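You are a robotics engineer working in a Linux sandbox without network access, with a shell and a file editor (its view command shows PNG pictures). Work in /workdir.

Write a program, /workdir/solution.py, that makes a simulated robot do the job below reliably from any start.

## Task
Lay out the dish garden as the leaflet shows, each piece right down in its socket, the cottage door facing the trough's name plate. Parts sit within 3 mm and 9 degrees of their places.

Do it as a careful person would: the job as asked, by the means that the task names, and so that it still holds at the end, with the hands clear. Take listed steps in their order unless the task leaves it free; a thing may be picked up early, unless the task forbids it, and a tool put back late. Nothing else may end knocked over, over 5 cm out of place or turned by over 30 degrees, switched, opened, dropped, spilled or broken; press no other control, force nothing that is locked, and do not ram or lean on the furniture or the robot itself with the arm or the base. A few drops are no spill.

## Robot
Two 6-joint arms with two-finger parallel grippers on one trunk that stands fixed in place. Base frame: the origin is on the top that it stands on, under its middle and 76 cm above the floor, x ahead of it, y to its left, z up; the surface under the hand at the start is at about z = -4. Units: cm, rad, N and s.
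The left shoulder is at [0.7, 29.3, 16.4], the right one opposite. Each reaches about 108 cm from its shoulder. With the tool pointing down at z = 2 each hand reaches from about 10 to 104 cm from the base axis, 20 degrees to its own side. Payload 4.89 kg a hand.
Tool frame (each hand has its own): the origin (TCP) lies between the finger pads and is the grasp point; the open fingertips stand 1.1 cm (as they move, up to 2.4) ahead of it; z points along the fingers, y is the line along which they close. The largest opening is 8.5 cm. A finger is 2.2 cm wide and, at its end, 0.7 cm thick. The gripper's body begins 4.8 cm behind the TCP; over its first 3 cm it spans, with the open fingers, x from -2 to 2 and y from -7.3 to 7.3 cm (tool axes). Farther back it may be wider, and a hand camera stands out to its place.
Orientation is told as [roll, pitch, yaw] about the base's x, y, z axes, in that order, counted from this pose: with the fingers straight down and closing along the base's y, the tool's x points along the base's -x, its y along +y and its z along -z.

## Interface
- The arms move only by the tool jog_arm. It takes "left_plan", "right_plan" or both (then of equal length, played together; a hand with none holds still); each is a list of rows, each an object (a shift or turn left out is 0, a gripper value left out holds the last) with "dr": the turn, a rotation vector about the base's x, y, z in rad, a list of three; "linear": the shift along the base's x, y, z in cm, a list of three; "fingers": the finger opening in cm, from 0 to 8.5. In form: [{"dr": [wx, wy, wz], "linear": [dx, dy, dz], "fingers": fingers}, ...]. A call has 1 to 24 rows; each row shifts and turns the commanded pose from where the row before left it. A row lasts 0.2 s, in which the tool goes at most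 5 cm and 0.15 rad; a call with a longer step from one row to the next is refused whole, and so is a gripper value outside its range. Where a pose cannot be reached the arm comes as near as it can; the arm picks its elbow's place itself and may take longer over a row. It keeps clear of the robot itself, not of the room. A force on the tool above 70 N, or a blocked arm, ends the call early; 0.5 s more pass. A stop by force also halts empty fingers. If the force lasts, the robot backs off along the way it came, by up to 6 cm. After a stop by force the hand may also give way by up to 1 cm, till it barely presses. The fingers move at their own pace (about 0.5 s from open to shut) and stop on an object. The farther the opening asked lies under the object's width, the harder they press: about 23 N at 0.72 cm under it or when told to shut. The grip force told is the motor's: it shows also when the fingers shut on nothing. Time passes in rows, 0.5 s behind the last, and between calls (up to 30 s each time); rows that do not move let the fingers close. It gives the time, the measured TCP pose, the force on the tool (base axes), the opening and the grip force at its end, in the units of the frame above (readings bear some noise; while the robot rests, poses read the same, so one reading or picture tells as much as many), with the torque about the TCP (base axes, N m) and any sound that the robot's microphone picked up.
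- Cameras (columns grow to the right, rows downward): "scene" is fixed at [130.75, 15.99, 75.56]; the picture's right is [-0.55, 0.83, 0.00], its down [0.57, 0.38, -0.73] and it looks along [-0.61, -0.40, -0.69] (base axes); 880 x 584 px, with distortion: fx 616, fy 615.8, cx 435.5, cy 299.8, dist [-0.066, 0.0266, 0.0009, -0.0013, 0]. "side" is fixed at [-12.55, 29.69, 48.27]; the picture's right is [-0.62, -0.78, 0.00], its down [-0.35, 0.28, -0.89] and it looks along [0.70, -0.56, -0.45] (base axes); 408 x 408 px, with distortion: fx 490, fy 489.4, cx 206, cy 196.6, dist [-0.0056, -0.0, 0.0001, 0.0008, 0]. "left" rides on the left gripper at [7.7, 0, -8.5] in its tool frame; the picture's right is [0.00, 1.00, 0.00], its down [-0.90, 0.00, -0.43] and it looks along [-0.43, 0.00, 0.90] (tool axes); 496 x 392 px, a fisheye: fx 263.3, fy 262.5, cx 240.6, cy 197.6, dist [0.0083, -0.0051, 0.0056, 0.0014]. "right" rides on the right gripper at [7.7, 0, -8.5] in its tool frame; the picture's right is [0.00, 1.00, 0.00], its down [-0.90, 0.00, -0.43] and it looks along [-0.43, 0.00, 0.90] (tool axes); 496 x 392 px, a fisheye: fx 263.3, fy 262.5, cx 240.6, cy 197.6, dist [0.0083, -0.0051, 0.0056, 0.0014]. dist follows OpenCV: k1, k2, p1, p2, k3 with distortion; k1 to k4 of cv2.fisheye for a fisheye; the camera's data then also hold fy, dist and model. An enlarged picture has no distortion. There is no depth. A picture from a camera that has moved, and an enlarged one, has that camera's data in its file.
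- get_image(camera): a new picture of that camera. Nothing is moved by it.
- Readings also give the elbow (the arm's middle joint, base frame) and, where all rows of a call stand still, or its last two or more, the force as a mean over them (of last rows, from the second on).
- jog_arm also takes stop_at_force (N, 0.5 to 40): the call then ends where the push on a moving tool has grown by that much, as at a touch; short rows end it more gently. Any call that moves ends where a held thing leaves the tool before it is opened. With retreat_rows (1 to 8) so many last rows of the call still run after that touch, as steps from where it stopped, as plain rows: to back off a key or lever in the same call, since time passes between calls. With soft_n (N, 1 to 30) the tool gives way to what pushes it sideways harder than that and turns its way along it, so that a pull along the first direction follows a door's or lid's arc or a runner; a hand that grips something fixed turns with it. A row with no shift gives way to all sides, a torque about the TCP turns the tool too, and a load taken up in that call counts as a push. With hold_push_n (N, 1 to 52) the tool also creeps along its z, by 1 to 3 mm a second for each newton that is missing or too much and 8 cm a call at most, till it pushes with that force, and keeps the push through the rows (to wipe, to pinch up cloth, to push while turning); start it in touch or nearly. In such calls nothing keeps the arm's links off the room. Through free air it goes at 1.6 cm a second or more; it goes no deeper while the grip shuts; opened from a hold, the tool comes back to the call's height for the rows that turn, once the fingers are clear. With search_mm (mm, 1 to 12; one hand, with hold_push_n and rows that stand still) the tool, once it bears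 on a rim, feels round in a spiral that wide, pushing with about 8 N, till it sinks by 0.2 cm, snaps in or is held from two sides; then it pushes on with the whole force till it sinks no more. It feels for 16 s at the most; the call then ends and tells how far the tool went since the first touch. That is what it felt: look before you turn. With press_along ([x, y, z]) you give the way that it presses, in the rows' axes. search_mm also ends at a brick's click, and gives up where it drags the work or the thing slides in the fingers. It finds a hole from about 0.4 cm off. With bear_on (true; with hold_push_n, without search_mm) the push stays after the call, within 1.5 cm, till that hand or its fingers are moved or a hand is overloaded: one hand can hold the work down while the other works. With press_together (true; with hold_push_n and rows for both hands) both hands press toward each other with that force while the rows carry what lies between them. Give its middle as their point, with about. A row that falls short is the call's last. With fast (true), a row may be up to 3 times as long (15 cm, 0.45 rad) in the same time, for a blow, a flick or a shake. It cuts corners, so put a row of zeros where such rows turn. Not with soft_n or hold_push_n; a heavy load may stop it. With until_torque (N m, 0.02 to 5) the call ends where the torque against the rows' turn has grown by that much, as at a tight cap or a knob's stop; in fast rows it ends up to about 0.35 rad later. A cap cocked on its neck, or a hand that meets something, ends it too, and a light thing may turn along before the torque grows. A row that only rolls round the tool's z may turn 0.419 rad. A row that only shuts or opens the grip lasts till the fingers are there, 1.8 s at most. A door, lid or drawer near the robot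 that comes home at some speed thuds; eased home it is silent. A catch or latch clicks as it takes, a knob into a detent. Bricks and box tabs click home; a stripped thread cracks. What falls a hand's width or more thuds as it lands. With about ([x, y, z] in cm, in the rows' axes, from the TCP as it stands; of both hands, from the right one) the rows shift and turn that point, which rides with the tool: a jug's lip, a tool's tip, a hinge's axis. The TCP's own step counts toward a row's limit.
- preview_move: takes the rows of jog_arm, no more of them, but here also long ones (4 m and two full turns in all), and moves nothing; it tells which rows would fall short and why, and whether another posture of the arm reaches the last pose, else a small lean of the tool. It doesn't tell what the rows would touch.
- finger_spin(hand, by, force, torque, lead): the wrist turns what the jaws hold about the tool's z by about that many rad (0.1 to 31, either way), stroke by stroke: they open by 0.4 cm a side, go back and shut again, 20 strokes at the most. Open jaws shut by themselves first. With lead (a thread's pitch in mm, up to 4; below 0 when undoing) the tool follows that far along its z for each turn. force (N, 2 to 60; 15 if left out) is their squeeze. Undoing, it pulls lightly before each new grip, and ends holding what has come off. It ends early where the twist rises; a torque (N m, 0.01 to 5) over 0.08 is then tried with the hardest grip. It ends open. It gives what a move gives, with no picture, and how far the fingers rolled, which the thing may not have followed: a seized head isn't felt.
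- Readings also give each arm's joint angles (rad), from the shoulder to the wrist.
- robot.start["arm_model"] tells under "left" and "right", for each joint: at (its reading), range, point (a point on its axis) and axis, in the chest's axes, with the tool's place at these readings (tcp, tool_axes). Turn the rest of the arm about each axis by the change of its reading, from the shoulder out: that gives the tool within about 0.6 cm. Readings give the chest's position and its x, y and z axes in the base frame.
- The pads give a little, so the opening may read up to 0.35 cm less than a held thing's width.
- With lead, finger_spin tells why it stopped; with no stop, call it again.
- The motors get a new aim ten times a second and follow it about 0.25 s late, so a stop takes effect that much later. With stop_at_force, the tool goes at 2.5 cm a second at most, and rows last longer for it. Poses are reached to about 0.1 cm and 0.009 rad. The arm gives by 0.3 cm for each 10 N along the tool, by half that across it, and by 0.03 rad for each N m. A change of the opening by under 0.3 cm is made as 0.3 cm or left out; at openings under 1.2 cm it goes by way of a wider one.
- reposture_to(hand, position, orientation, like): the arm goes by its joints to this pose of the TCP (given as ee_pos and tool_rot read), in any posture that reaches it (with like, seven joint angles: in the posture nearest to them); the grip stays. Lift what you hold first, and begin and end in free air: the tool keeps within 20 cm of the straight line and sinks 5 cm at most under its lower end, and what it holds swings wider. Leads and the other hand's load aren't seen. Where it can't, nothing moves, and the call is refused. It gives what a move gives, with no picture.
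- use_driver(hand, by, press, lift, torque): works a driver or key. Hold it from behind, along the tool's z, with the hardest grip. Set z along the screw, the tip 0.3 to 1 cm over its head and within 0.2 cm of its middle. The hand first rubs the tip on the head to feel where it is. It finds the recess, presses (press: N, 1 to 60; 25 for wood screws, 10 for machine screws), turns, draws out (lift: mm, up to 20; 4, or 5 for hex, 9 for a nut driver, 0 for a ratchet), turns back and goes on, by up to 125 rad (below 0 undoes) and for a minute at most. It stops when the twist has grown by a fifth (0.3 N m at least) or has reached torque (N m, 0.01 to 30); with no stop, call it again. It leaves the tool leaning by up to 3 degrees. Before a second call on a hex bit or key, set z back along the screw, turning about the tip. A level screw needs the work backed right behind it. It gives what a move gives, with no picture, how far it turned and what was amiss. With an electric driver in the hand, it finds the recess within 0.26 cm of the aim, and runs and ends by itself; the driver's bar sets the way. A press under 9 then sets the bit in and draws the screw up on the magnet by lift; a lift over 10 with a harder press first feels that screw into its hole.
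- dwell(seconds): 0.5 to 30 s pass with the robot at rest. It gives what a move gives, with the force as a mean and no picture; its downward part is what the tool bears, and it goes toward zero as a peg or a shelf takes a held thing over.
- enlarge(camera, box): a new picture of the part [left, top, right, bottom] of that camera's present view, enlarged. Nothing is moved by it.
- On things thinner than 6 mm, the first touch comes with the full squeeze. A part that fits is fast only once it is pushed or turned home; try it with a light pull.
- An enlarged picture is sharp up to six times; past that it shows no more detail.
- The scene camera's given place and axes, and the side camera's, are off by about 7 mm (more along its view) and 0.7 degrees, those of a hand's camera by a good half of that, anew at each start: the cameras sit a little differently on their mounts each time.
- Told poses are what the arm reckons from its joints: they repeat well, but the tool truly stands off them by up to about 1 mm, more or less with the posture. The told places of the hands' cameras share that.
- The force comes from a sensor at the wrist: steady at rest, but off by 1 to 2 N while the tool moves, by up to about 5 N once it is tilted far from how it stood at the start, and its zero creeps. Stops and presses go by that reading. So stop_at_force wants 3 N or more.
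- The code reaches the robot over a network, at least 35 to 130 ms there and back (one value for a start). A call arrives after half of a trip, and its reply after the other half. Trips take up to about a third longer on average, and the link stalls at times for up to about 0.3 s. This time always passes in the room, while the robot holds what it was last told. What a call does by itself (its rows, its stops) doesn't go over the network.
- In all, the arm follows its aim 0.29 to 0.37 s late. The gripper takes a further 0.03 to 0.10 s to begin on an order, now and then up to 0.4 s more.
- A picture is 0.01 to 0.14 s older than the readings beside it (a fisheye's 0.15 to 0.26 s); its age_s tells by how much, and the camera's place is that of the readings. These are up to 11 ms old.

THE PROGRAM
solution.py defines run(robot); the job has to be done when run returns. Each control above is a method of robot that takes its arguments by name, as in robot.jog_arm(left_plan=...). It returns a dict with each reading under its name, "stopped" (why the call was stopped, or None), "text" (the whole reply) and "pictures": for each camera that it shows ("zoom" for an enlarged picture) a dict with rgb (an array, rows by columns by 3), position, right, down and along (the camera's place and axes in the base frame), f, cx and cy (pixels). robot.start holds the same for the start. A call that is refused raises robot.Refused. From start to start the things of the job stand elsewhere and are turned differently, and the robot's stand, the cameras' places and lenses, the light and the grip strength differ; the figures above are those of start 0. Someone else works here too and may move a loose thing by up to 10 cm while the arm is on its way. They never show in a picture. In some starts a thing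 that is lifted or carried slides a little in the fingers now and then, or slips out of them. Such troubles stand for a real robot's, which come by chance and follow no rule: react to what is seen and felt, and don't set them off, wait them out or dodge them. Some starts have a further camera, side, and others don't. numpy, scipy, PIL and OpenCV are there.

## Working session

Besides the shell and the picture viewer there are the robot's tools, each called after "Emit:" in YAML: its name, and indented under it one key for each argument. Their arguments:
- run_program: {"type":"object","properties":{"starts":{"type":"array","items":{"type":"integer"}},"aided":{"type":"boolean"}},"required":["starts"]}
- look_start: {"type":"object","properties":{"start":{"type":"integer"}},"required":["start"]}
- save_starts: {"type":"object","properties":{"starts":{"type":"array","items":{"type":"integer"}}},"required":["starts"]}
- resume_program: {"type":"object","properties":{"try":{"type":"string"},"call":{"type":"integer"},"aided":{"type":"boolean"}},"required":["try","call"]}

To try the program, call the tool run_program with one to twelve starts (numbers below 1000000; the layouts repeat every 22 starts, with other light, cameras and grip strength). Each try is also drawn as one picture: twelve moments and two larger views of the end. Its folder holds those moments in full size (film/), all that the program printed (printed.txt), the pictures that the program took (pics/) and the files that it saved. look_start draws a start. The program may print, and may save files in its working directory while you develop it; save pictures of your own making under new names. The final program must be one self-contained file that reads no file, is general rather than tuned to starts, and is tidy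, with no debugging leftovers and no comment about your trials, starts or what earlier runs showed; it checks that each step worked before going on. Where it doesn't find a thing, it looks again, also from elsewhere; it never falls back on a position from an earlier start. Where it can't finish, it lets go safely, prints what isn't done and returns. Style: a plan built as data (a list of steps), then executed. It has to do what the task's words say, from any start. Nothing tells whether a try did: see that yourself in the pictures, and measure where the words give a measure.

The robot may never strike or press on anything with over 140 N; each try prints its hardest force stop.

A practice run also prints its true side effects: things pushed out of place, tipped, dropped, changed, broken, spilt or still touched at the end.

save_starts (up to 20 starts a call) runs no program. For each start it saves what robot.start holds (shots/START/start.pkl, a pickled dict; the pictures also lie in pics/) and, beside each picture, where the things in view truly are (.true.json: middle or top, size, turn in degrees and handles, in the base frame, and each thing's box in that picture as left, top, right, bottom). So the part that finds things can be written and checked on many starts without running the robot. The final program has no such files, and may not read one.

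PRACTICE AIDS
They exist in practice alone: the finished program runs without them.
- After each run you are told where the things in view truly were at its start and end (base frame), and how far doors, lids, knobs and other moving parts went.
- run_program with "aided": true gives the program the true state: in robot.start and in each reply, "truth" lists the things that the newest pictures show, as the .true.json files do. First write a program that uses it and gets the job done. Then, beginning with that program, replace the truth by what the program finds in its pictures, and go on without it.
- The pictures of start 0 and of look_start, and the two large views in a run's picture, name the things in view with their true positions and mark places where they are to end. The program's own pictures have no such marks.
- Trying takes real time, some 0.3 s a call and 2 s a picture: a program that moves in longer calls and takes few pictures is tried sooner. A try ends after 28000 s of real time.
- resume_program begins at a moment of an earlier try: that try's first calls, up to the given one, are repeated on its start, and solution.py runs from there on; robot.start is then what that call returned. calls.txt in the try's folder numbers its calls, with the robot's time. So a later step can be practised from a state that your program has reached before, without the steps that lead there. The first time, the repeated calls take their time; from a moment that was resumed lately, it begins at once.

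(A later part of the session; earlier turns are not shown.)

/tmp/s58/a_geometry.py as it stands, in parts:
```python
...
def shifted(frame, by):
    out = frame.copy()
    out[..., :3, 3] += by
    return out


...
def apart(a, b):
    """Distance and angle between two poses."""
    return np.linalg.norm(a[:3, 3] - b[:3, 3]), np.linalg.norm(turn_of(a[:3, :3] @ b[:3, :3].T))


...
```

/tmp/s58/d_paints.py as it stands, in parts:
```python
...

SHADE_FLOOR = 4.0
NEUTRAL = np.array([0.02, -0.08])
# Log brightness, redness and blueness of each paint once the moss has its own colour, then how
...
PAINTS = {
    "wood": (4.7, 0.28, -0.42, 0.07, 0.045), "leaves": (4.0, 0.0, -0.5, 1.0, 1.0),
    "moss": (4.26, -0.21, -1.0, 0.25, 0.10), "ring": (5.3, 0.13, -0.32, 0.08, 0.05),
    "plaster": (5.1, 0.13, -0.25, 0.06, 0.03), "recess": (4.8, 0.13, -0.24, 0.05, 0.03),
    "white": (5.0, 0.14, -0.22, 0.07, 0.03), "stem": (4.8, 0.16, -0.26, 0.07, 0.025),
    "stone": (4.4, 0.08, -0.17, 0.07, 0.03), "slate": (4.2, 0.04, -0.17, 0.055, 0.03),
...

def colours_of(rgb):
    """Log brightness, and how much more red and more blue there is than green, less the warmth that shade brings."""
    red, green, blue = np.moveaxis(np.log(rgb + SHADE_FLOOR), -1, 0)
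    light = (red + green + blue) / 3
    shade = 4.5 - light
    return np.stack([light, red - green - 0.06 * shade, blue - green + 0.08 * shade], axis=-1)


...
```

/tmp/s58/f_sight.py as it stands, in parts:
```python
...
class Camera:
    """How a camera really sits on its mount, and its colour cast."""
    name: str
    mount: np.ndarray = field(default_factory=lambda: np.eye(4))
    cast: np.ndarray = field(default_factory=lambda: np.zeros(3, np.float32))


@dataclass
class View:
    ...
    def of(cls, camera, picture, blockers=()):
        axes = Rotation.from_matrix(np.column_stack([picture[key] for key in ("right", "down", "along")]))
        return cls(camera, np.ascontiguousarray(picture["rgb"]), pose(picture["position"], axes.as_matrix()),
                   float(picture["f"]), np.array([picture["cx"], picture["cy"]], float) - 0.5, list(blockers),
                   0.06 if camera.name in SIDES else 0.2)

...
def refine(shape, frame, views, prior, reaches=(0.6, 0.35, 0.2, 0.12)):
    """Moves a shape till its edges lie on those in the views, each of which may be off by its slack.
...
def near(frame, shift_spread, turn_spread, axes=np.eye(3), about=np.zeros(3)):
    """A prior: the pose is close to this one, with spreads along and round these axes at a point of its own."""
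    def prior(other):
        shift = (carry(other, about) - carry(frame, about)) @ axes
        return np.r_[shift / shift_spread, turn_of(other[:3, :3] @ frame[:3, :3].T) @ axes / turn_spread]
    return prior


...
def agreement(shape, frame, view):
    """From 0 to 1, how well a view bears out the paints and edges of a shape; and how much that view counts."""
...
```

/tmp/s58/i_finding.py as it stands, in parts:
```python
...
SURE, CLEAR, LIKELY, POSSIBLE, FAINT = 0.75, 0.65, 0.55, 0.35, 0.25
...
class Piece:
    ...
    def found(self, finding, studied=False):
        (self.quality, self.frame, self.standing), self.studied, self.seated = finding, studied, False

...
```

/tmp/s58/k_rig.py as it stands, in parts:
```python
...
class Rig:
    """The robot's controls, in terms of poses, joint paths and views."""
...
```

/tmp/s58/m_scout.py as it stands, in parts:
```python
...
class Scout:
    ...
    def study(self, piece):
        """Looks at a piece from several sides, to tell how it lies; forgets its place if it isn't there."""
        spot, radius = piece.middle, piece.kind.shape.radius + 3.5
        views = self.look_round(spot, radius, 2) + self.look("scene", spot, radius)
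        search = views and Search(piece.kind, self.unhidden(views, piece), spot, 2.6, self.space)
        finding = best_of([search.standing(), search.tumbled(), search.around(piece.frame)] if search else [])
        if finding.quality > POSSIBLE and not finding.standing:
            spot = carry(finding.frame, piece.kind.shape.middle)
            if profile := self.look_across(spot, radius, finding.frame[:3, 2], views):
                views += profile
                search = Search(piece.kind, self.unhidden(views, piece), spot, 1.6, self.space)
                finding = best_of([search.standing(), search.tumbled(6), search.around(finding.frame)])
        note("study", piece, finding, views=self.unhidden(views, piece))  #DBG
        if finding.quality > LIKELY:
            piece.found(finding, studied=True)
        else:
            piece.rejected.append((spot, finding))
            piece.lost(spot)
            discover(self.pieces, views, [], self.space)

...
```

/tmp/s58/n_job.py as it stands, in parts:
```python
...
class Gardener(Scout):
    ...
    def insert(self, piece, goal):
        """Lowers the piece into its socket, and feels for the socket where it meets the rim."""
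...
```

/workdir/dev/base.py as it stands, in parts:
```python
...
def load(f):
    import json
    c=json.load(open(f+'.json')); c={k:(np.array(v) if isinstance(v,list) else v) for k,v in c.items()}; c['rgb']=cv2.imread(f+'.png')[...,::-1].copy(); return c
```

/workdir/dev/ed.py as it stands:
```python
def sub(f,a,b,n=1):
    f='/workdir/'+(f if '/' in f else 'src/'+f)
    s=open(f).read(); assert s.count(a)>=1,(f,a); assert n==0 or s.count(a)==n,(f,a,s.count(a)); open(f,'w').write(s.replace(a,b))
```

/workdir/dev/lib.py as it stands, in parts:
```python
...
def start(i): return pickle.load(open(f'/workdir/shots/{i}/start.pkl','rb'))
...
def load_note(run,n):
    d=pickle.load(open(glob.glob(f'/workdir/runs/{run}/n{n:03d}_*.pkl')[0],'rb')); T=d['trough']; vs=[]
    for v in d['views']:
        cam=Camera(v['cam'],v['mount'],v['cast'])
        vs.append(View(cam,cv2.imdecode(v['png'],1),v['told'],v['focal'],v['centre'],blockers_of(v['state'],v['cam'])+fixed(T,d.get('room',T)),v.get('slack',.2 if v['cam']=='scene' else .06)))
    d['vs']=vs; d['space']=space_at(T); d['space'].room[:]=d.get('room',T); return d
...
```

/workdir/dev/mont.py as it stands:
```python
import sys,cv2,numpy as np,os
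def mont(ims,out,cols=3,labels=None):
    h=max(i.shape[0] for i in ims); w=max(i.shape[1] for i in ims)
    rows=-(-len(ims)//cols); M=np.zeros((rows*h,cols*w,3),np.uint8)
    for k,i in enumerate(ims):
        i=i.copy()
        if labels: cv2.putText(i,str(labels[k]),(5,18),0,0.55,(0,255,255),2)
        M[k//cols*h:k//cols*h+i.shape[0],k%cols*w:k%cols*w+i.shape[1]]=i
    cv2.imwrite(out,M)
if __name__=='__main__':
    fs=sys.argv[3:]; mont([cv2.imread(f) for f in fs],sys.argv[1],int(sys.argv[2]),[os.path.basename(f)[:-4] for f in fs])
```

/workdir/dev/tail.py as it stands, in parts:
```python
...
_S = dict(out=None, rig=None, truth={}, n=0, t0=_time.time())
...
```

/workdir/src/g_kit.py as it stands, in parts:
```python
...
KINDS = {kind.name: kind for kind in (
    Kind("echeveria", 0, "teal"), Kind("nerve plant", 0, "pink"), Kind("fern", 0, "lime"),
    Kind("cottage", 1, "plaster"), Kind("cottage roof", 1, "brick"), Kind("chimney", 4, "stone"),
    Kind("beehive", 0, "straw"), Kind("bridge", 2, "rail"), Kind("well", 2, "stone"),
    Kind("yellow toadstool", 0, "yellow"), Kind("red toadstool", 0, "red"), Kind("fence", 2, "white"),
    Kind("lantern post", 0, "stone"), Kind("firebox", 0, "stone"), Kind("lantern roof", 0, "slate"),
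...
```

```bash
cd /workdir; cat src/k_rig.py; cat dev/tail.py; cat > dev/t101.py <<'E'
from lib import *
run='032_start344'
for n in (83,86,88,90,93,95,97,100,102,103,105,108):
    d=load_note(run,n); 
    if n==83: print(d.keys())
    k=KINDS[d['kind']]; fr=d['frame']
    out=[]
    for v in d['vs']:
        fit=refine(k.shape,fr,[v],near(fr,0.02,0.002,about=k.shape.middle),(0.3,0.15))
        f=shifted(fit.frame,fit.shifts[0])
        out.append((v.camera.name,np.round(agreement(k.shape,f,v),2)))
    print(n,d['kind'],out)
E
cd dev; python t101.py
```

```text
# ---------------------------------------------------------------- moving and looking

ROW_SHIFT, ROW_TURN, CALL_ROWS = 4.6, 0.135, 24
STILL = {"linear": [0, 0, 0]}


def steps_between(tools):
    """For each step from one pose to the next, the share of a row's limits that it takes."""
    turns = turn_of(tools[1:, :3, :3] @ np.swapaxes(tools[:-1, :3, :3], 1, 2))
    shifts = np.diff(tools[:, :3, 3], axis=0)
    return np.maximum(np.linalg.norm(shifts, axis=1) / ROW_SHIFT, np.linalg.norm(turns, axis=1) / ROW_TURN)


class Rig:
    """The robot's controls, in terms of poses, joint paths and views."""

    def __init__(self, robot):
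        self.robot, self.space = robot, Space()
        self.cameras = {name: Camera(name) for name in robot.start["pictures"]}
        self.take(robot.start)

    def take(self, reading):
        self.reading = reading
        for side in SIDES:
            self.space.postures[side] = np.delete(reading[side + "_joint angles"], 2)

    def tool(self, side):
        axes = Rotation.from_euler("xyz", self.reading[side + "_tool_rot"]).as_matrix()
        return pose(self.reading[side + "_ee_pos"], axes @ TOOL_DOWN)

    def opening(self, side):
        return self.reading[side + "_opening"]

    def jog(self, side, rows, **options):
        """Plays rows; tells whether they ran to their end."""
        try:
            self.take(self.robot.jog_arm(**{side + "_plan": rows}, **options))
        except self.robot.Refused as refusal:
            raise Setback(f"a move was refused: {refusal}") from None
        if any("out of reach" in key for key in self.reading):
            raise Setback("a pose was out of reach")
        if "left the tool" in (self.reading["stopped"] or ""):
            raise Setback("it slipped out of the fingers")
        return not self.reading["stopped"]

    def play(self, side, tools, opening=None, **options):
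        """Goes through these poses, a row each, and settles; tells whether it got to the end."""
        tools = np.concatenate([tools, tools[-1:]])
        for first in range(0, len(tools), CALL_ROWS):
            batch = [self.tool(side), *tools[first:first + CALL_ROWS]]
            rows = [{"linear": (b[:3, 3] - a[:3, 3]).tolist(), "dr": turn_of(b[:3, :3] @ a[:3, :3].T).tolist()}
                    for a, b in zip(batch, batch[1:])]
            if opening is not None:
                rows[0]["fingers"] = float(opening)
            if not self.jog(side, rows, **options):
                return False
        return True

    def line(self, side, goal, pace):
        start = self.tool(side)
        distance, angle = apart(start, goal)
        count = int(max(distance / pace, angle / min(ROW_TURN, pace / 12))) + 1
        return between(start, goal, np.arange(1, count + 1) / count)

    def glide(self, side, goal, pace=2.0):
        """Goes straight to a pose, by `pace` cm a row."""
        if not self.play(side, self.line(side, goal, pace)):
            raise Setback(self.reading["stopped"])

    def feel(self, side, goal, pace, force):
        """Goes straight toward a pose, till the tool is pushed by that force; tells whether it got there."""
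        return self.play(side, self.line(side, goal, pace), stop_at_force=force)

    def grip(self, side, opening):
        self.jog(side, [{"fingers": float(np.clip(opening, 0, WIDEST))}, STILL])

    def follow(self, side, path, opening=None):
        """Follows a joint path, more slowly with a load and where there is little room."""
        tools = []
        for a, b in zip(path, path[1:]):
            q = np.linspace(a, b, 2 + int(joint_distance(a, b) / 0.5))
            pace = np.clip(0.4 + self.space.travel_room(side, q[1:]) / 4, 0.4, 0.6 if side == self.space.loaded else 1)
            rows = np.r_[0, np.cumsum(steps_between(tool_at(side, q)) / pace)]
            shares = np.interp(np.linspace(0, rows[-1], 2 + int(rows[-1]))[1:], rows, np.linspace(0, 1, len(q)))
            tools += list(tool_at(side, a + np.r_[shares, 1][:, None] * (b - a)))
        if not self.play(side, np.array(tools[:-1]), opening):
            raise Setback(self.reading["stopped"])

    def raw_pixels(self, name, points):
        """Where points lie in a camera's own, distorted picture."""
        lens = self.robot.start["pictures"][name]
        told = self.tool(name) @ CAMERA_IN_TOOL if name in SIDES else View.of(self.cameras[name], lens).told
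        local = carry(inv(told @ self.cameras[name].mount), points)
        angle = angle_between(local, Z)[..., None]
        square = np.tan(np.minimum(angle, 1.0)) ** 2
        k1, k2 = lens["dist"][:2]
        out = angle if name in SIDES else np.sqrt(square) * (1 + k1 * square + k2 * square ** 2)
        return unit(local[..., :2]) * out * lens["f"] + [lens["cx"], lens["cy"]]

    def look(self, name, points=None):
        """An enlarged view of these points, or of all that the camera sees; None where they are out of its sight."""
        size = np.array(self.robot.start["pictures"][name]["rgb"].shape[1::-1])
        low, high = np.zeros(2), size - 1
        if points is not None:
            pixels = self.raw_pixels(name, points)
            middle, half = (pixels.max(0) + pixels.min(0)) / 2, np.maximum(np.ptp(pixels, axis=0), size.max() / 6) / 2
            low, high = np.maximum(middle - half, low), np.minimum(middle + half, high)
            if np.any(high - low < np.minimum(half, size / 2)):
                return None
        picture = self.robot.enlarge(camera=name, box=[int(edge) for edge in (*low, *high)])["pictures"]["zoom"]
        blockers = [(TRAY_SHAPE, self.space.trough)] + [(screen, self.space.room) for screen in SCREENS]
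        for side in SIDES:
            blockers += arm_blockers(side, self.space.postures[side], self.tool(side), self.opening(side), side == name)
        return View.of(self.cameras[name], picture, blockers)


# ---- development logging
import time as _time, pickle as _pickle, traceback as _tb, os as _os
np.set_printoptions(precision=2, suppress=True, linewidth=200)
_S = dict(out=None, rig=None, truth={}, n=0, t0=_time.time())
_LIMIT = 5500
REG = []
_TN = {'plug echeveria': 'echeveria', 'plug nerve plant': 'nerve plant', 'plug fern': 'fern', 'cottage chimney': 'chimney', 'straw beehive': 'beehive', 'garden bridge': 'bridge', 'wishing well': 'well', 'picket fence': 'fence', 'lantern firebox': 'firebox', 'garden toadstool': 'toadstool'}


def _truth_of(piece, frame):
    c = [t for t in _S['truth'].get('things', []) if _TN.get(t['name'], t['name']) == piece.kind.name or t['name'] == 'garden toadstool' and 'toad' in piece.kind.name]
    if not c or frame is None:
        return ''
    t = min(c, key=lambda t: np.linalg.norm(t['centre'] - carry(frame, piece.kind.shape.middle)))
    return f"| TRUE err {carry(frame, [0, 0, t['size'][2] / 2]) - t['centre']} tilt {t['tilt']} yaw {t['yaw']} foot {t['foot_top_z'][0]}"


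def _save(tag, views, shape, frame, extra):
    name = f"n{_S['n']:03d}_{tag}"
    ims = []
    for k, v in enumerate(views):
        im = v.rgb[..., ::-1].copy()
        for sh, fr, vv, col in [(shape, frame, v, (0, 255, 0))] + ([(*extra, (255, 0, 255))] if extra and k == 0 else []):
            if fr is not None:
                for p in visible_edges(sh, fr, vv, 0.15).pixels:
                    cv2.circle(im, tuple(np.round(p * 8).astype(int)), 7, col, -1, cv2.LINE_AA, 3)
        ims.append(cv2.resize(im, (int(im.shape[1] * 440 / im.shape[0]), 440), interpolation=cv2.INTER_AREA))
    if ims:
        cv2.imwrite(name + '.jpg', np.hstack(ims))
    _pickle.dump(dict(frame=frame, trough=_S['rig'].space.trough, room=_S['rig'].space.room, state={k: v for k, v in _S['rig'].reading.items() if k not in ('pictures', 'text', 'truth')},
                      pieces=[(p.kind.name, p.frame, p.seated) for p in _S['g'].pieces], truth=_S['truth'],
                      views=[dict(cam=v.camera.name, mount=v.camera.mount, cast=v.camera.cast, told=v.told, slack=v.slack, focal=v.focal, centre=v.centre,
                                  png=cv2.imencode('.jpg', v.rgb, [1, 95])[1], state=_S.get(id(v.rgb))) for v in views]), open(name + '.pkl', 'wb'))


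def note(*args, views=None, extra=None):
    out, piece, frame = [], None, None
    o = _S['rig'].space.trough[:3, 3]
    for a in args:
        if isinstance(a, Piece):
            piece = a
            out.append(a.kind.name)
        elif isinstance(a, Finding):
            frame = a.frame
            out.append(f"q {a.quality:.2f}" + (f" foot {frame[:3, 3] - o} tilt {tilt_of(frame) / DEG:.1f} yaw {yaw_of(frame) / DEG:.0f} {'S' if a.standing else ''}" if frame is not None else ''))
        elif isinstance(a, Move):
            out.append(f"{a.side} {a.purpose} w{a.pinch.width:.2f} cost {a.cost:.1f} tilts {angle_between(a.take[:3, 2], -Z) / DEG:.0f}/{angle_between(a.put[:3, 2], -Z) / DEG:.0f} cam {'up' if a.put[2, 0] > 0 else 'low'} tip-foot {carry(inv(piece.frame) @ a.take, [0, 0, fingertip(a.pinch.width)])}")
        else:
            out.append(f"{a:.2f}" if isinstance(a, float) else str(a))
    _S['n'] += 1
    print(f"{_S['n']:3d} t{_S['rig'].reading['clock']:.0f} c{_S['calls']}", *out, _truth_of(piece, frame) if piece else '', *(['REG', REG] if REG else []), file=_S['out'], flush=True)
    REG.clear()
    if views:
        _save(args[0], views, piece.kind.shape, frame, extra)


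class _Spy:
    def __init__(self, robot):
        self._robot = robot

    def __getattr__(self, name):
        thing = getattr(self._robot, name)
        if name in ('start', 'Refused'):
            return thing

        def call(**k):
            _S['calls'] += 1
            if _time.time() - _S['t0'] > _LIMIT:
                raise TimeoutError('dev limit')
            r = thing(**k)
            if r.get('truth') and name == 'enlarge':
                t = r['truth']
                _S['truth'] = t if isinstance(t, dict) else dict(things=t)
            if name == 'enlarge':
                r['pictures']['zoom']['rgb'] = np.ascontiguousarray(r['pictures']['zoom']['rgb'])
                _S[id(r['pictures']['zoom']['rgb'])] = {k: v for k, v in _S['rig'].reading.items() if k.endswith(('pos', 'rot', 'opening', 'angles'))}
            odd = {k: v for k, v in r.items() if 'leant' in k or 'out of reach' in k or 'sound' in k}
            if name != 'enlarge' and (r.get('stopped') and 'stop_at_force' not in k or odd):
                print('   !', _S['calls'], r.get('stopped'), odd, file=_S['out'], flush=True)
            return r
        return call


_run, _init = run, Gardener.__init__


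def _spy_init(self, robot):
    _init(self, robot)
    _S.update(rig=self.rig, g=self)


Gardener.__init__ = _spy_init


def run(robot):
    _S.update(out=open('out.txt', 'w'), calls=0)
    try:
        _run(_Spy(robot))
    except Exception:
        print(_tb.format_exc(), file=_S['out'], flush=True)
        print('CRASH', _tb.format_exc()[-300:])
    import json
    t = robot.get_image(camera='scene').get('truth')
    if t:
        json.dump(t if isinstance(t, dict) else dict(things=t), open('end.json', 'w'), default=lambda a: a.tolist())
    note('end', 'cpu', _time.process_time(), 'real', _time.time() - _S['t0'], [p.kind.name for p in _S['g'].pieces if not p.seated])
dict_keys(['frame', 'trough', 'room', 'state', 'pieces', 'truth', 'views', 'vs', 'space'])Traceback (most recent call last):
  File "/workdir/dev/t101.py", line 6, in <module>
    k=KINDS[d['kind']]; fr=d['frame']
            ~^^^^^^^^
KeyError: 'kind'
```

```bash
cd /workdir/dev; cat >> lib.py <<'E'
def note_kind(run,n):
    for l in open(f'/workdir/runs/{run}/out.txt'):
        w=l.split()
        if w and w[0]==str(n) and w[1][0]=='t':
            rest=' '.join(w[4:]); return KINDS[max((k for k in KINDS if rest.startswith(k+' ')),key=len)]
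E
cat > t101.py <<'E'
from lib import *
run='032_start344'
for n in (25,32,33,41,46,54,61,83,86,88,90,93,95,97,100,102,103,105,108):
    d=load_note(run,n); k=note_kind(run,n); fr=d['frame']
    out=[]
    for v in d['vs']:
        vs=[v]
        if v.camera.name=='scene':
            for g in (4.5,):
                rgb=np.float32(v.rgb)*g
                moss=np.float32(np.exp(np.linalg.solve([[1/3,1/3,1/3],[1+.02,-1+.02,.02],[-.08/3,-1-.08/3,1-.08/3]],np.array(PAINTS['moss'][:3])+v.camera.cast+[0,.27,-.36])))-4
                cast=np.float32(colours_of(moss*g)-PAINTS['moss'][:3])
                vs.append(replace(v,rgb=rgb,camera=replace(v.camera,cast=cast)))
        for u in vs:
            fit=refine(k.shape,fr,[u],near(fr,0.02,0.002,about=k.shape.middle),(0.3,0.15))
            f=shifted(fit.frame,fit.shifts[0])
            out.append(f"{u.camera.name} {np.round(agreement(k.shape,f,u),2)}")
    print(n,k.name,out)
print(moss,cast)
E
python t101.py; python - <<'E'
import cv2,numpy as np
a=cv2.imread('/workdir/runs/032_start344/pics/000_scene.png'); cv2.imwrite('/workdir/v/m1.png',np.uint8(np.clip(a*4.5,0,255)))
E
```

```text
25 fern ['right [0.19 0.14]', 'right [0.84 0.28]', 'scene [0.37 0.34]', 'scene [0.34 0.34]', 'right [0.8  0.37]']
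32 beehive ['right [0.91 0.99]', 'right [0.9  0.98]', 'scene [0.55 0.81]', 'scene [0.33 0.81]']
33 bridge ['right [0.91 0.86]', 'right [0.88 0.87]', 'scene [0.57 0.7 ]', 'scene [0.34 0.7 ]']
41 red toadstool ['right [0.9  0.99]', 'right [0.78 0.99]', 'scene [0.6  0.76]', 'scene [0.41 0.76]']
46 lantern post ['right [0.94 0.96]', 'right [0.94 0.95]', 'scene [0.15 0.67]', 'scene [0.14 0.67]']
54 fence ['right [0.92 0.88]', 'right [0.84 0.85]', 'scene [0.1  0.61]', 'scene [0.11 0.61]']
61 nerve plant ['right [0. 0.]', 'right [0.93 0.27]', 'scene [0.29 0.43]', 'scene [0.18 0.31]', 'right [0.91 0.45]']
83 echeveria ['right [0.92 0.44]', 'scene [0.23 0.36]', 'scene [0.17 0.36]']
86 echeveria ['right [0.92 0.55]', 'scene [0. 0.]', 'scene [0. 0.]']
88 echeveria ['scene [0.48 0.03]', 'scene [0.26 0.03]', 'right [0.89 0.27]']
90 nerve plant ['right [0.94 0.32]', 'scene [0.34 0.42]', 'scene [0.22 0.29]']
93 nerve plant ['right [0.88 0.5 ]', 'scene [0. 0.]', 'scene [0. 0.]']
95 nerve plant ['scene [0.44 0.09]', 'scene [0.21 0.09]', 'right [0.93 0.23]']
97 fern ['right [0.88 0.35]', 'scene [0.18 0.34]', 'scene [0.21 0.34]']
100 fern ['right [0.85 0.44]', 'scene [0.38 0.09]', 'scene [0.35 0.09]']
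102 fern ['scene [0.49 0.22]', 'scene [0.32 0.21]', 'right [0.91 0.23]']
103 cottage ['right [0.89 0.84]', 'right [0.86 0.8 ]', 'scene [0.11 0.66]', 'scene [0.12 0.65]']
105 cottage ['right [0.92 1.  ]', 'scene [0.12 0.66]', 'scene [0.12 0.66]']
108 cottage ['right [0.83 0.83]', 'right [0.67 0.85]', 'scene [0.12 0.77]', 'scene [0.13 0.77]']
[20.35 27.44  4.62] [-0.05 -0.1  -0.61]
```

View /workdir/v/m1.png

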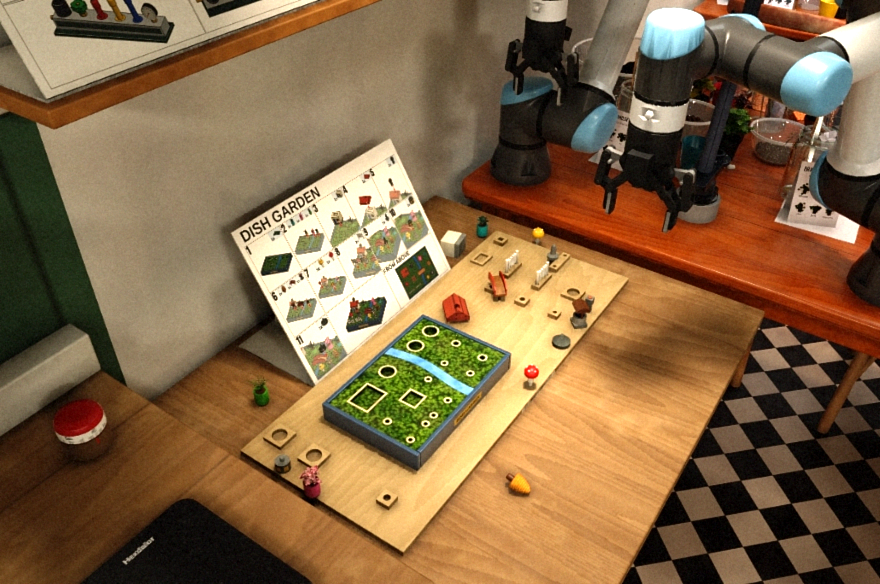

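```bash
cd /workdir; cat dev/ed.py; python - <<'E'
import sys; sys.path.insert(0,'dev')
from ed import sub
sub('d_paints.py','''def colours_of(rgb):''','''def tone_table(rgb):
    """For a camera whose picture this is, the levels that make up for a gross fault in its exposure."""
    levels = np.arange(256) / 255
    light = np.where(levels < 0.04045, levels / 12.92, ((levels + 0.055) / 1.055) ** 2.4)
    median = max(int(np.median(rgb)), 1)
    gain = 1 if 65 < median < 165 else light[USUAL_LEVEL] / light[median]
    return np.uint8(np.interp(gain * light, light, np.arange(256)).round())


def colours_of(rgb):''')
sub('d_paints.py','SHADE_FLOOR = 4.0\n','SHADE_FLOOR, USUAL_LEVEL = 4.0, 100\n')
sub('f_sight.py','''    """How a camera really sits on its mount, and its colour cast."""
    name: str
''','''    """How a camera really sits on its mount, its colour cast, and the levels that mend its exposure."""
    name: str
''')
sub('f_sight.py','''    cast: np.ndarray = field(default_factory=lambda: np.zeros(3, np.float32))
''','''    cast: np.ndarray = field(default_factory=lambda: np.zeros(3, np.float32))
    tones: np.ndarray = field(default_factory=lambda: np.arange(256, dtype=np.uint8))
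''')
sub('f_sight.py','''cls(camera, np.ascontiguousarray(picture["rgb"]), pose''','''cls(camera, camera.tones[picture["rgb"]], pose''')
sub('k_rig.py','''{name: Camera(name) for name in robot.start["pictures"]}''','''{name: Camera(name, tones=tone_table(shot["rgb"])) for name, shot in robot.start["pictures"].items()}''')
E
python - <<'E'
import pickle
s=pickle.load(open('/workdir/shots/3/start.pkl','rb')); a=s['pictures']['scene']['rgb']; print(type(a),a.dtype,a.flags['C_CONTIGUOUS'])
E
cd dev; cat > t101.py <<'E'
from lib import *
run='032_start344'
tones=tone_table(cv2.imread(f'/workdir/runs/{run}/pics/000_scene.png')); print(tones[:70])
for n in (25,32,33,41,46,54,61,83,86,88,90,93,95,97,100,102,103,105,108):
    d=load_note(run,n); k=note_kind(run,n); fr=d['frame']
    out=[]
    for v in d['vs']:
        vs=[v]
        if v.camera.name=='scene':
                moss=np.float32(np.exp(np.linalg.solve([[1/3,1/3,1/3],[1+.02,-1+.02,.02],[-.08/3,-1-.08/3,1-.08/3]],np.array(PAINTS['moss'][:3])+v.camera.cast+[0,.27,-.36])))-4
                cast=np.float32(colours_of(np.interp(moss,np.arange(256),tones))-PAINTS['moss'][:3])
                vs.append(replace(v,rgb=tones[v.rgb],camera=replace(v.camera,cast=cast)))
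        for u in vs:
            fit=refine(k.shape,fr,[u],near(fr,0.02,0.002,about=k.shape.middle),(0.3,0.15))
            f=shifted(fit.frame,fit.shifts[0])
            out.append(f"{u.camera.name} {np.round(agreement(k.shape,f,u),2)}")
    print(n,k.name,out)
print(moss,cast)
cv2.imwrite('/workdir/v/m1.png',tones[cv2.imread(f'/workdir/runs/{run}/pics/000_scene.png')])
E
python t101.py
```

```text
def sub(f,a,b,n=1):
    f='/workdir/'+(f if '/' in f else 'src/'+f)
    s=open(f).read(); assert s.count(a)>=1,(f,a); assert n==0 or s.count(a)==n,(f,a,s.count(a)); open(f,'w').write(s.replace(a,b))
<class 'numpy.ndarray'> uint8 True
[  0  15  25  32  38  43  47  52  55  59  62  65  68  72  75  78  81  84  87  91  94  97 100 103 106 109 113 116 119 122 125 128 132 135 138 141 144 147 151
 154 157 160 163 166 170 173 176 179 182 185 189 192 195 198 201 204 208 211 214 217 220 223 227 230 233 236 239 242 246 249]
25 fern ['right [0.19 0.14]', 'right [0.84 0.28]', 'scene [0.37 0.34]', 'scene [0.59 0.34]', 'right [0.8  0.37]']
32 beehive ['right [0.91 0.99]', 'right [0.9  0.98]', 'scene [0.55 0.81]', 'scene [0.77 0.81]']
33 bridge ['right [0.91 0.86]', 'right [0.88 0.87]', 'scene [0.57 0.7 ]', 'scene [0.73 0.7 ]']
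41 red toadstool ['right [0.9  0.99]', 'right [0.78 0.99]', 'scene [0.6  0.76]', 'scene [0.71 0.76]']
46 lantern post ['right [0.94 0.96]', 'right [0.94 0.95]', 'scene [0.15 0.67]', 'scene [0.83 0.67]']
54 fence ['right [0.92 0.88]', 'right [0.84 0.85]', 'scene [0.1  0.61]', 'scene [0.87 0.61]']
61 nerve plant ['right [0. 0.]', 'right [0.93 0.27]', 'scene [0.29 0.43]', 'scene [0.73 0.29]', 'right [0.91 0.45]']
83 echeveria ['right [0.92 0.44]', 'scene [0.23 0.36]', 'scene [0.73 0.36]']
86 echeveria ['right [0.92 0.55]', 'scene [0. 0.]', 'scene [0. 0.]']
88 echeveria ['scene [0.48 0.03]', 'scene [0.55 0.03]', 'right [0.89 0.27]']
90 nerve plant ['right [0.94 0.32]', 'scene [0.34 0.42]', 'scene [0.71 0.29]']
93 nerve plant ['right [0.88 0.5 ]', 'scene [0. 0.]', 'scene [0. 0.]']
95 nerve plant ['scene [0.44 0.09]', 'scene [0.83 0.09]', 'right [0.93 0.23]']
97 fern ['right [0.88 0.35]', 'scene [0.18 0.34]', 'scene [0.51 0.34]']
100 fern ['right [0.85 0.44]', 'scene [0.38 0.09]', 'scene [0.64 0.09]']
102 fern ['scene [0.49 0.22]', 'scene [0.76 0.22]', 'right [0.91 0.23]']
103 cottage ['right [0.89 0.84]', 'right [0.86 0.8 ]', 'scene [0.11 0.66]', 'scene [0.91 0.66]']
105 cottage ['right [0.92 1.  ]', 'scene [0.12 0.66]', 'scene [0.89 0.66]']
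108 cottage ['right [0.83 0.83]', 'right [0.67 0.85]', 'scene [0.12 0.77]', 'scene [0.82 0.77]']
[20.35 27.44  4.62] [0.14 0.   0.02]
```

View /workdir/v/m1.png

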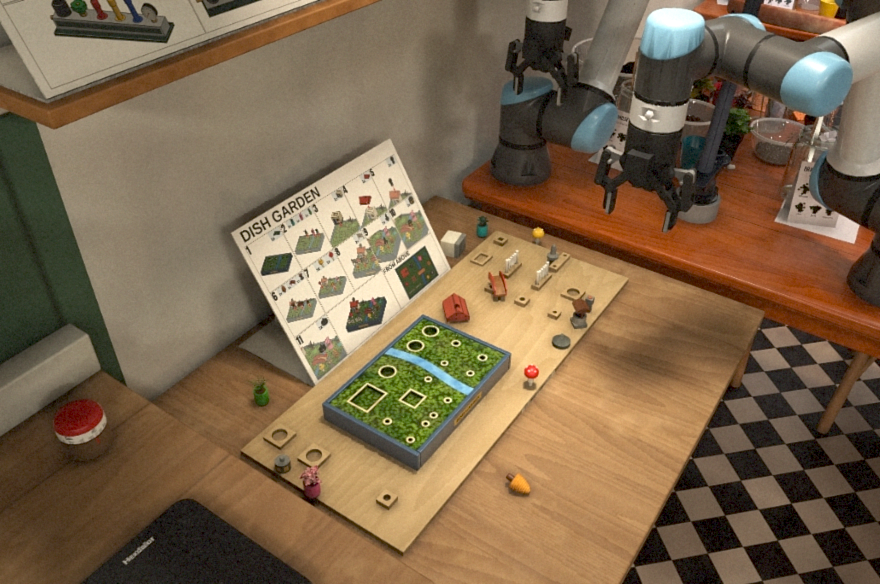

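```bash
cd /workdir; python - <<'E'
import sys; sys.path.insert(0,'dev')
from ed import sub
sub('dev/tail.py','''            if name == 'enlarge':
                r['pictures']['zoom']['rgb'] = np.ascontiguousarray(r['pictures']['zoom']['rgb'])
                _S[id(r['pictures']['zoom']['rgb'])] = {k: v for k, v in _S['rig'].reading.items() if k.endswith(('pos', 'rot', 'opening', 'angles'))}
''','')
sub('dev/tail.py','''Gardener.__init__ = _spy_init
''','''Gardener.__init__ = _spy_init
_look = Rig.look


def _spy_look(self, *a):
    v = _look(self, *a)
    if v:
        _S[id(v.rgb)] = {k: x for k, x in self.reading.items() if k.endswith(('pos', 'rot', 'opening', 'angles'))}
    return v


Rig.look = _spy_look
''')
sub('m_scout.py','''        if finding.quality > LIKELY:
            piece.found(finding, studied=True)''','''        expected = piece.quality >= SURE and finding.quality > POSSIBLE and apart(finding.frame, piece.frame)[0] < 1.0
        if expected or finding.quality > LIKELY:
            piece.found(finding, studied=True)''')
E
df -h /workdir | tail -1
```

```text
/dev/vda        252G   13G   69G  16% /
```

Emit:
save_starts:
  starts: [1000,1001,1002,1003,1004,1005,1006,1007,1008,1009,1010,1011,1012,1013,1014,1015,1016,1017,1018,1019]

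```text
shots/1000: start.pkl, pics/000_scene.true.json, pics/000_right.true.json, pics/000_left.true.json, pics/000_side.true.json
shots/1001: start.pkl, pics/000_scene.true.json, pics/000_right.true.json, pics/000_left.true.json, pics/000_side.true.json
shots/1002: start.pkl, pics/000_scene.true.json, pics/000_right.true.json, pics/000_left.true.json, pics/000_side.true.json
shots/1003: start.pkl, pics/000_scene.true.json, pics/000_right.true.json, pics/000_left.true.json, pics/000_side.true.json
shots/1004: start.pkl, pics/000_scene.true.json, pics/000_right.true.json, pics/000_left.true.json, pics/000_side.true.json
shots/1005: start.pkl, pics/000_scene.true.json, pics/000_right.true.json, pics/000_left.true.json, pics/000_side.true.json
shots/1006: start.pkl, pics/000_scene.true.json, pics/000_right.true.json, pics/000_left.true.json, pics/000_side.true.json
shots/1007: start.pkl, pics/000_scene.true.json, pics/000_right.true.json, pics/000_left.true.json, pics/000_side.true.json
shots/1008: start.pkl, pics/000_scene.true.json, pics/000_right.true.json, pics/000_left.true.json, pics/000_side.true.json
shots/1009: start.pkl, pics/000_scene.true.json, pics/000_right.true.json, pics/000_left.true.json, pics/000_side.true.json
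shots/1010: start.pkl, pics/000_scene.true.json, pics/000_right.true.json, pics/000_left.true.json, pics/000_side.true.json
shots/1011: start.pkl, pics/000_scene.true.json, pics/000_right.true.json, pics/000_left.true.json, pics/000_side.true.json
shots/1012: start.pkl, pics/000_scene.true.json, pics/000_right.true.json, pics/000_left.true.json, pics/000_side.true.json
shots/1013: start.pkl, pics/000_scene.true.json, pics/000_right.true.json, pics/000_left.true.json, pics/000_side.true.json
shots/1014: start.pkl, pics/000_scene.true.json, pics/000_right.true.json, pics/000_left.true.json, pics/000_side.true.json
shots/1015: start.pkl, pics/000_scene.true.json, pics/000_right.true.json, pics/000_left.true.json, pics/000_side.true.json
shots/1016: start.pkl, pics/000_scene.true.json, pics/000_right.true.json, pics/000_left.true.json, pics/000_side.true.json
shots/1017: start.pkl, pics/000_scene.true.json, pics/000_right.true.json, pics/000_left.true.json, pics/000_side.true.json
shots/1018: start.pkl, pics/000_scene.true.json, pics/000_right.true.json, pics/000_left.true.json, pics/000_side.true.json
shots/1019: start.pkl, pics/000_scene.true.json, pics/000_right.true.json, pics/000_left.true.json, pics/000_side.true.json
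```

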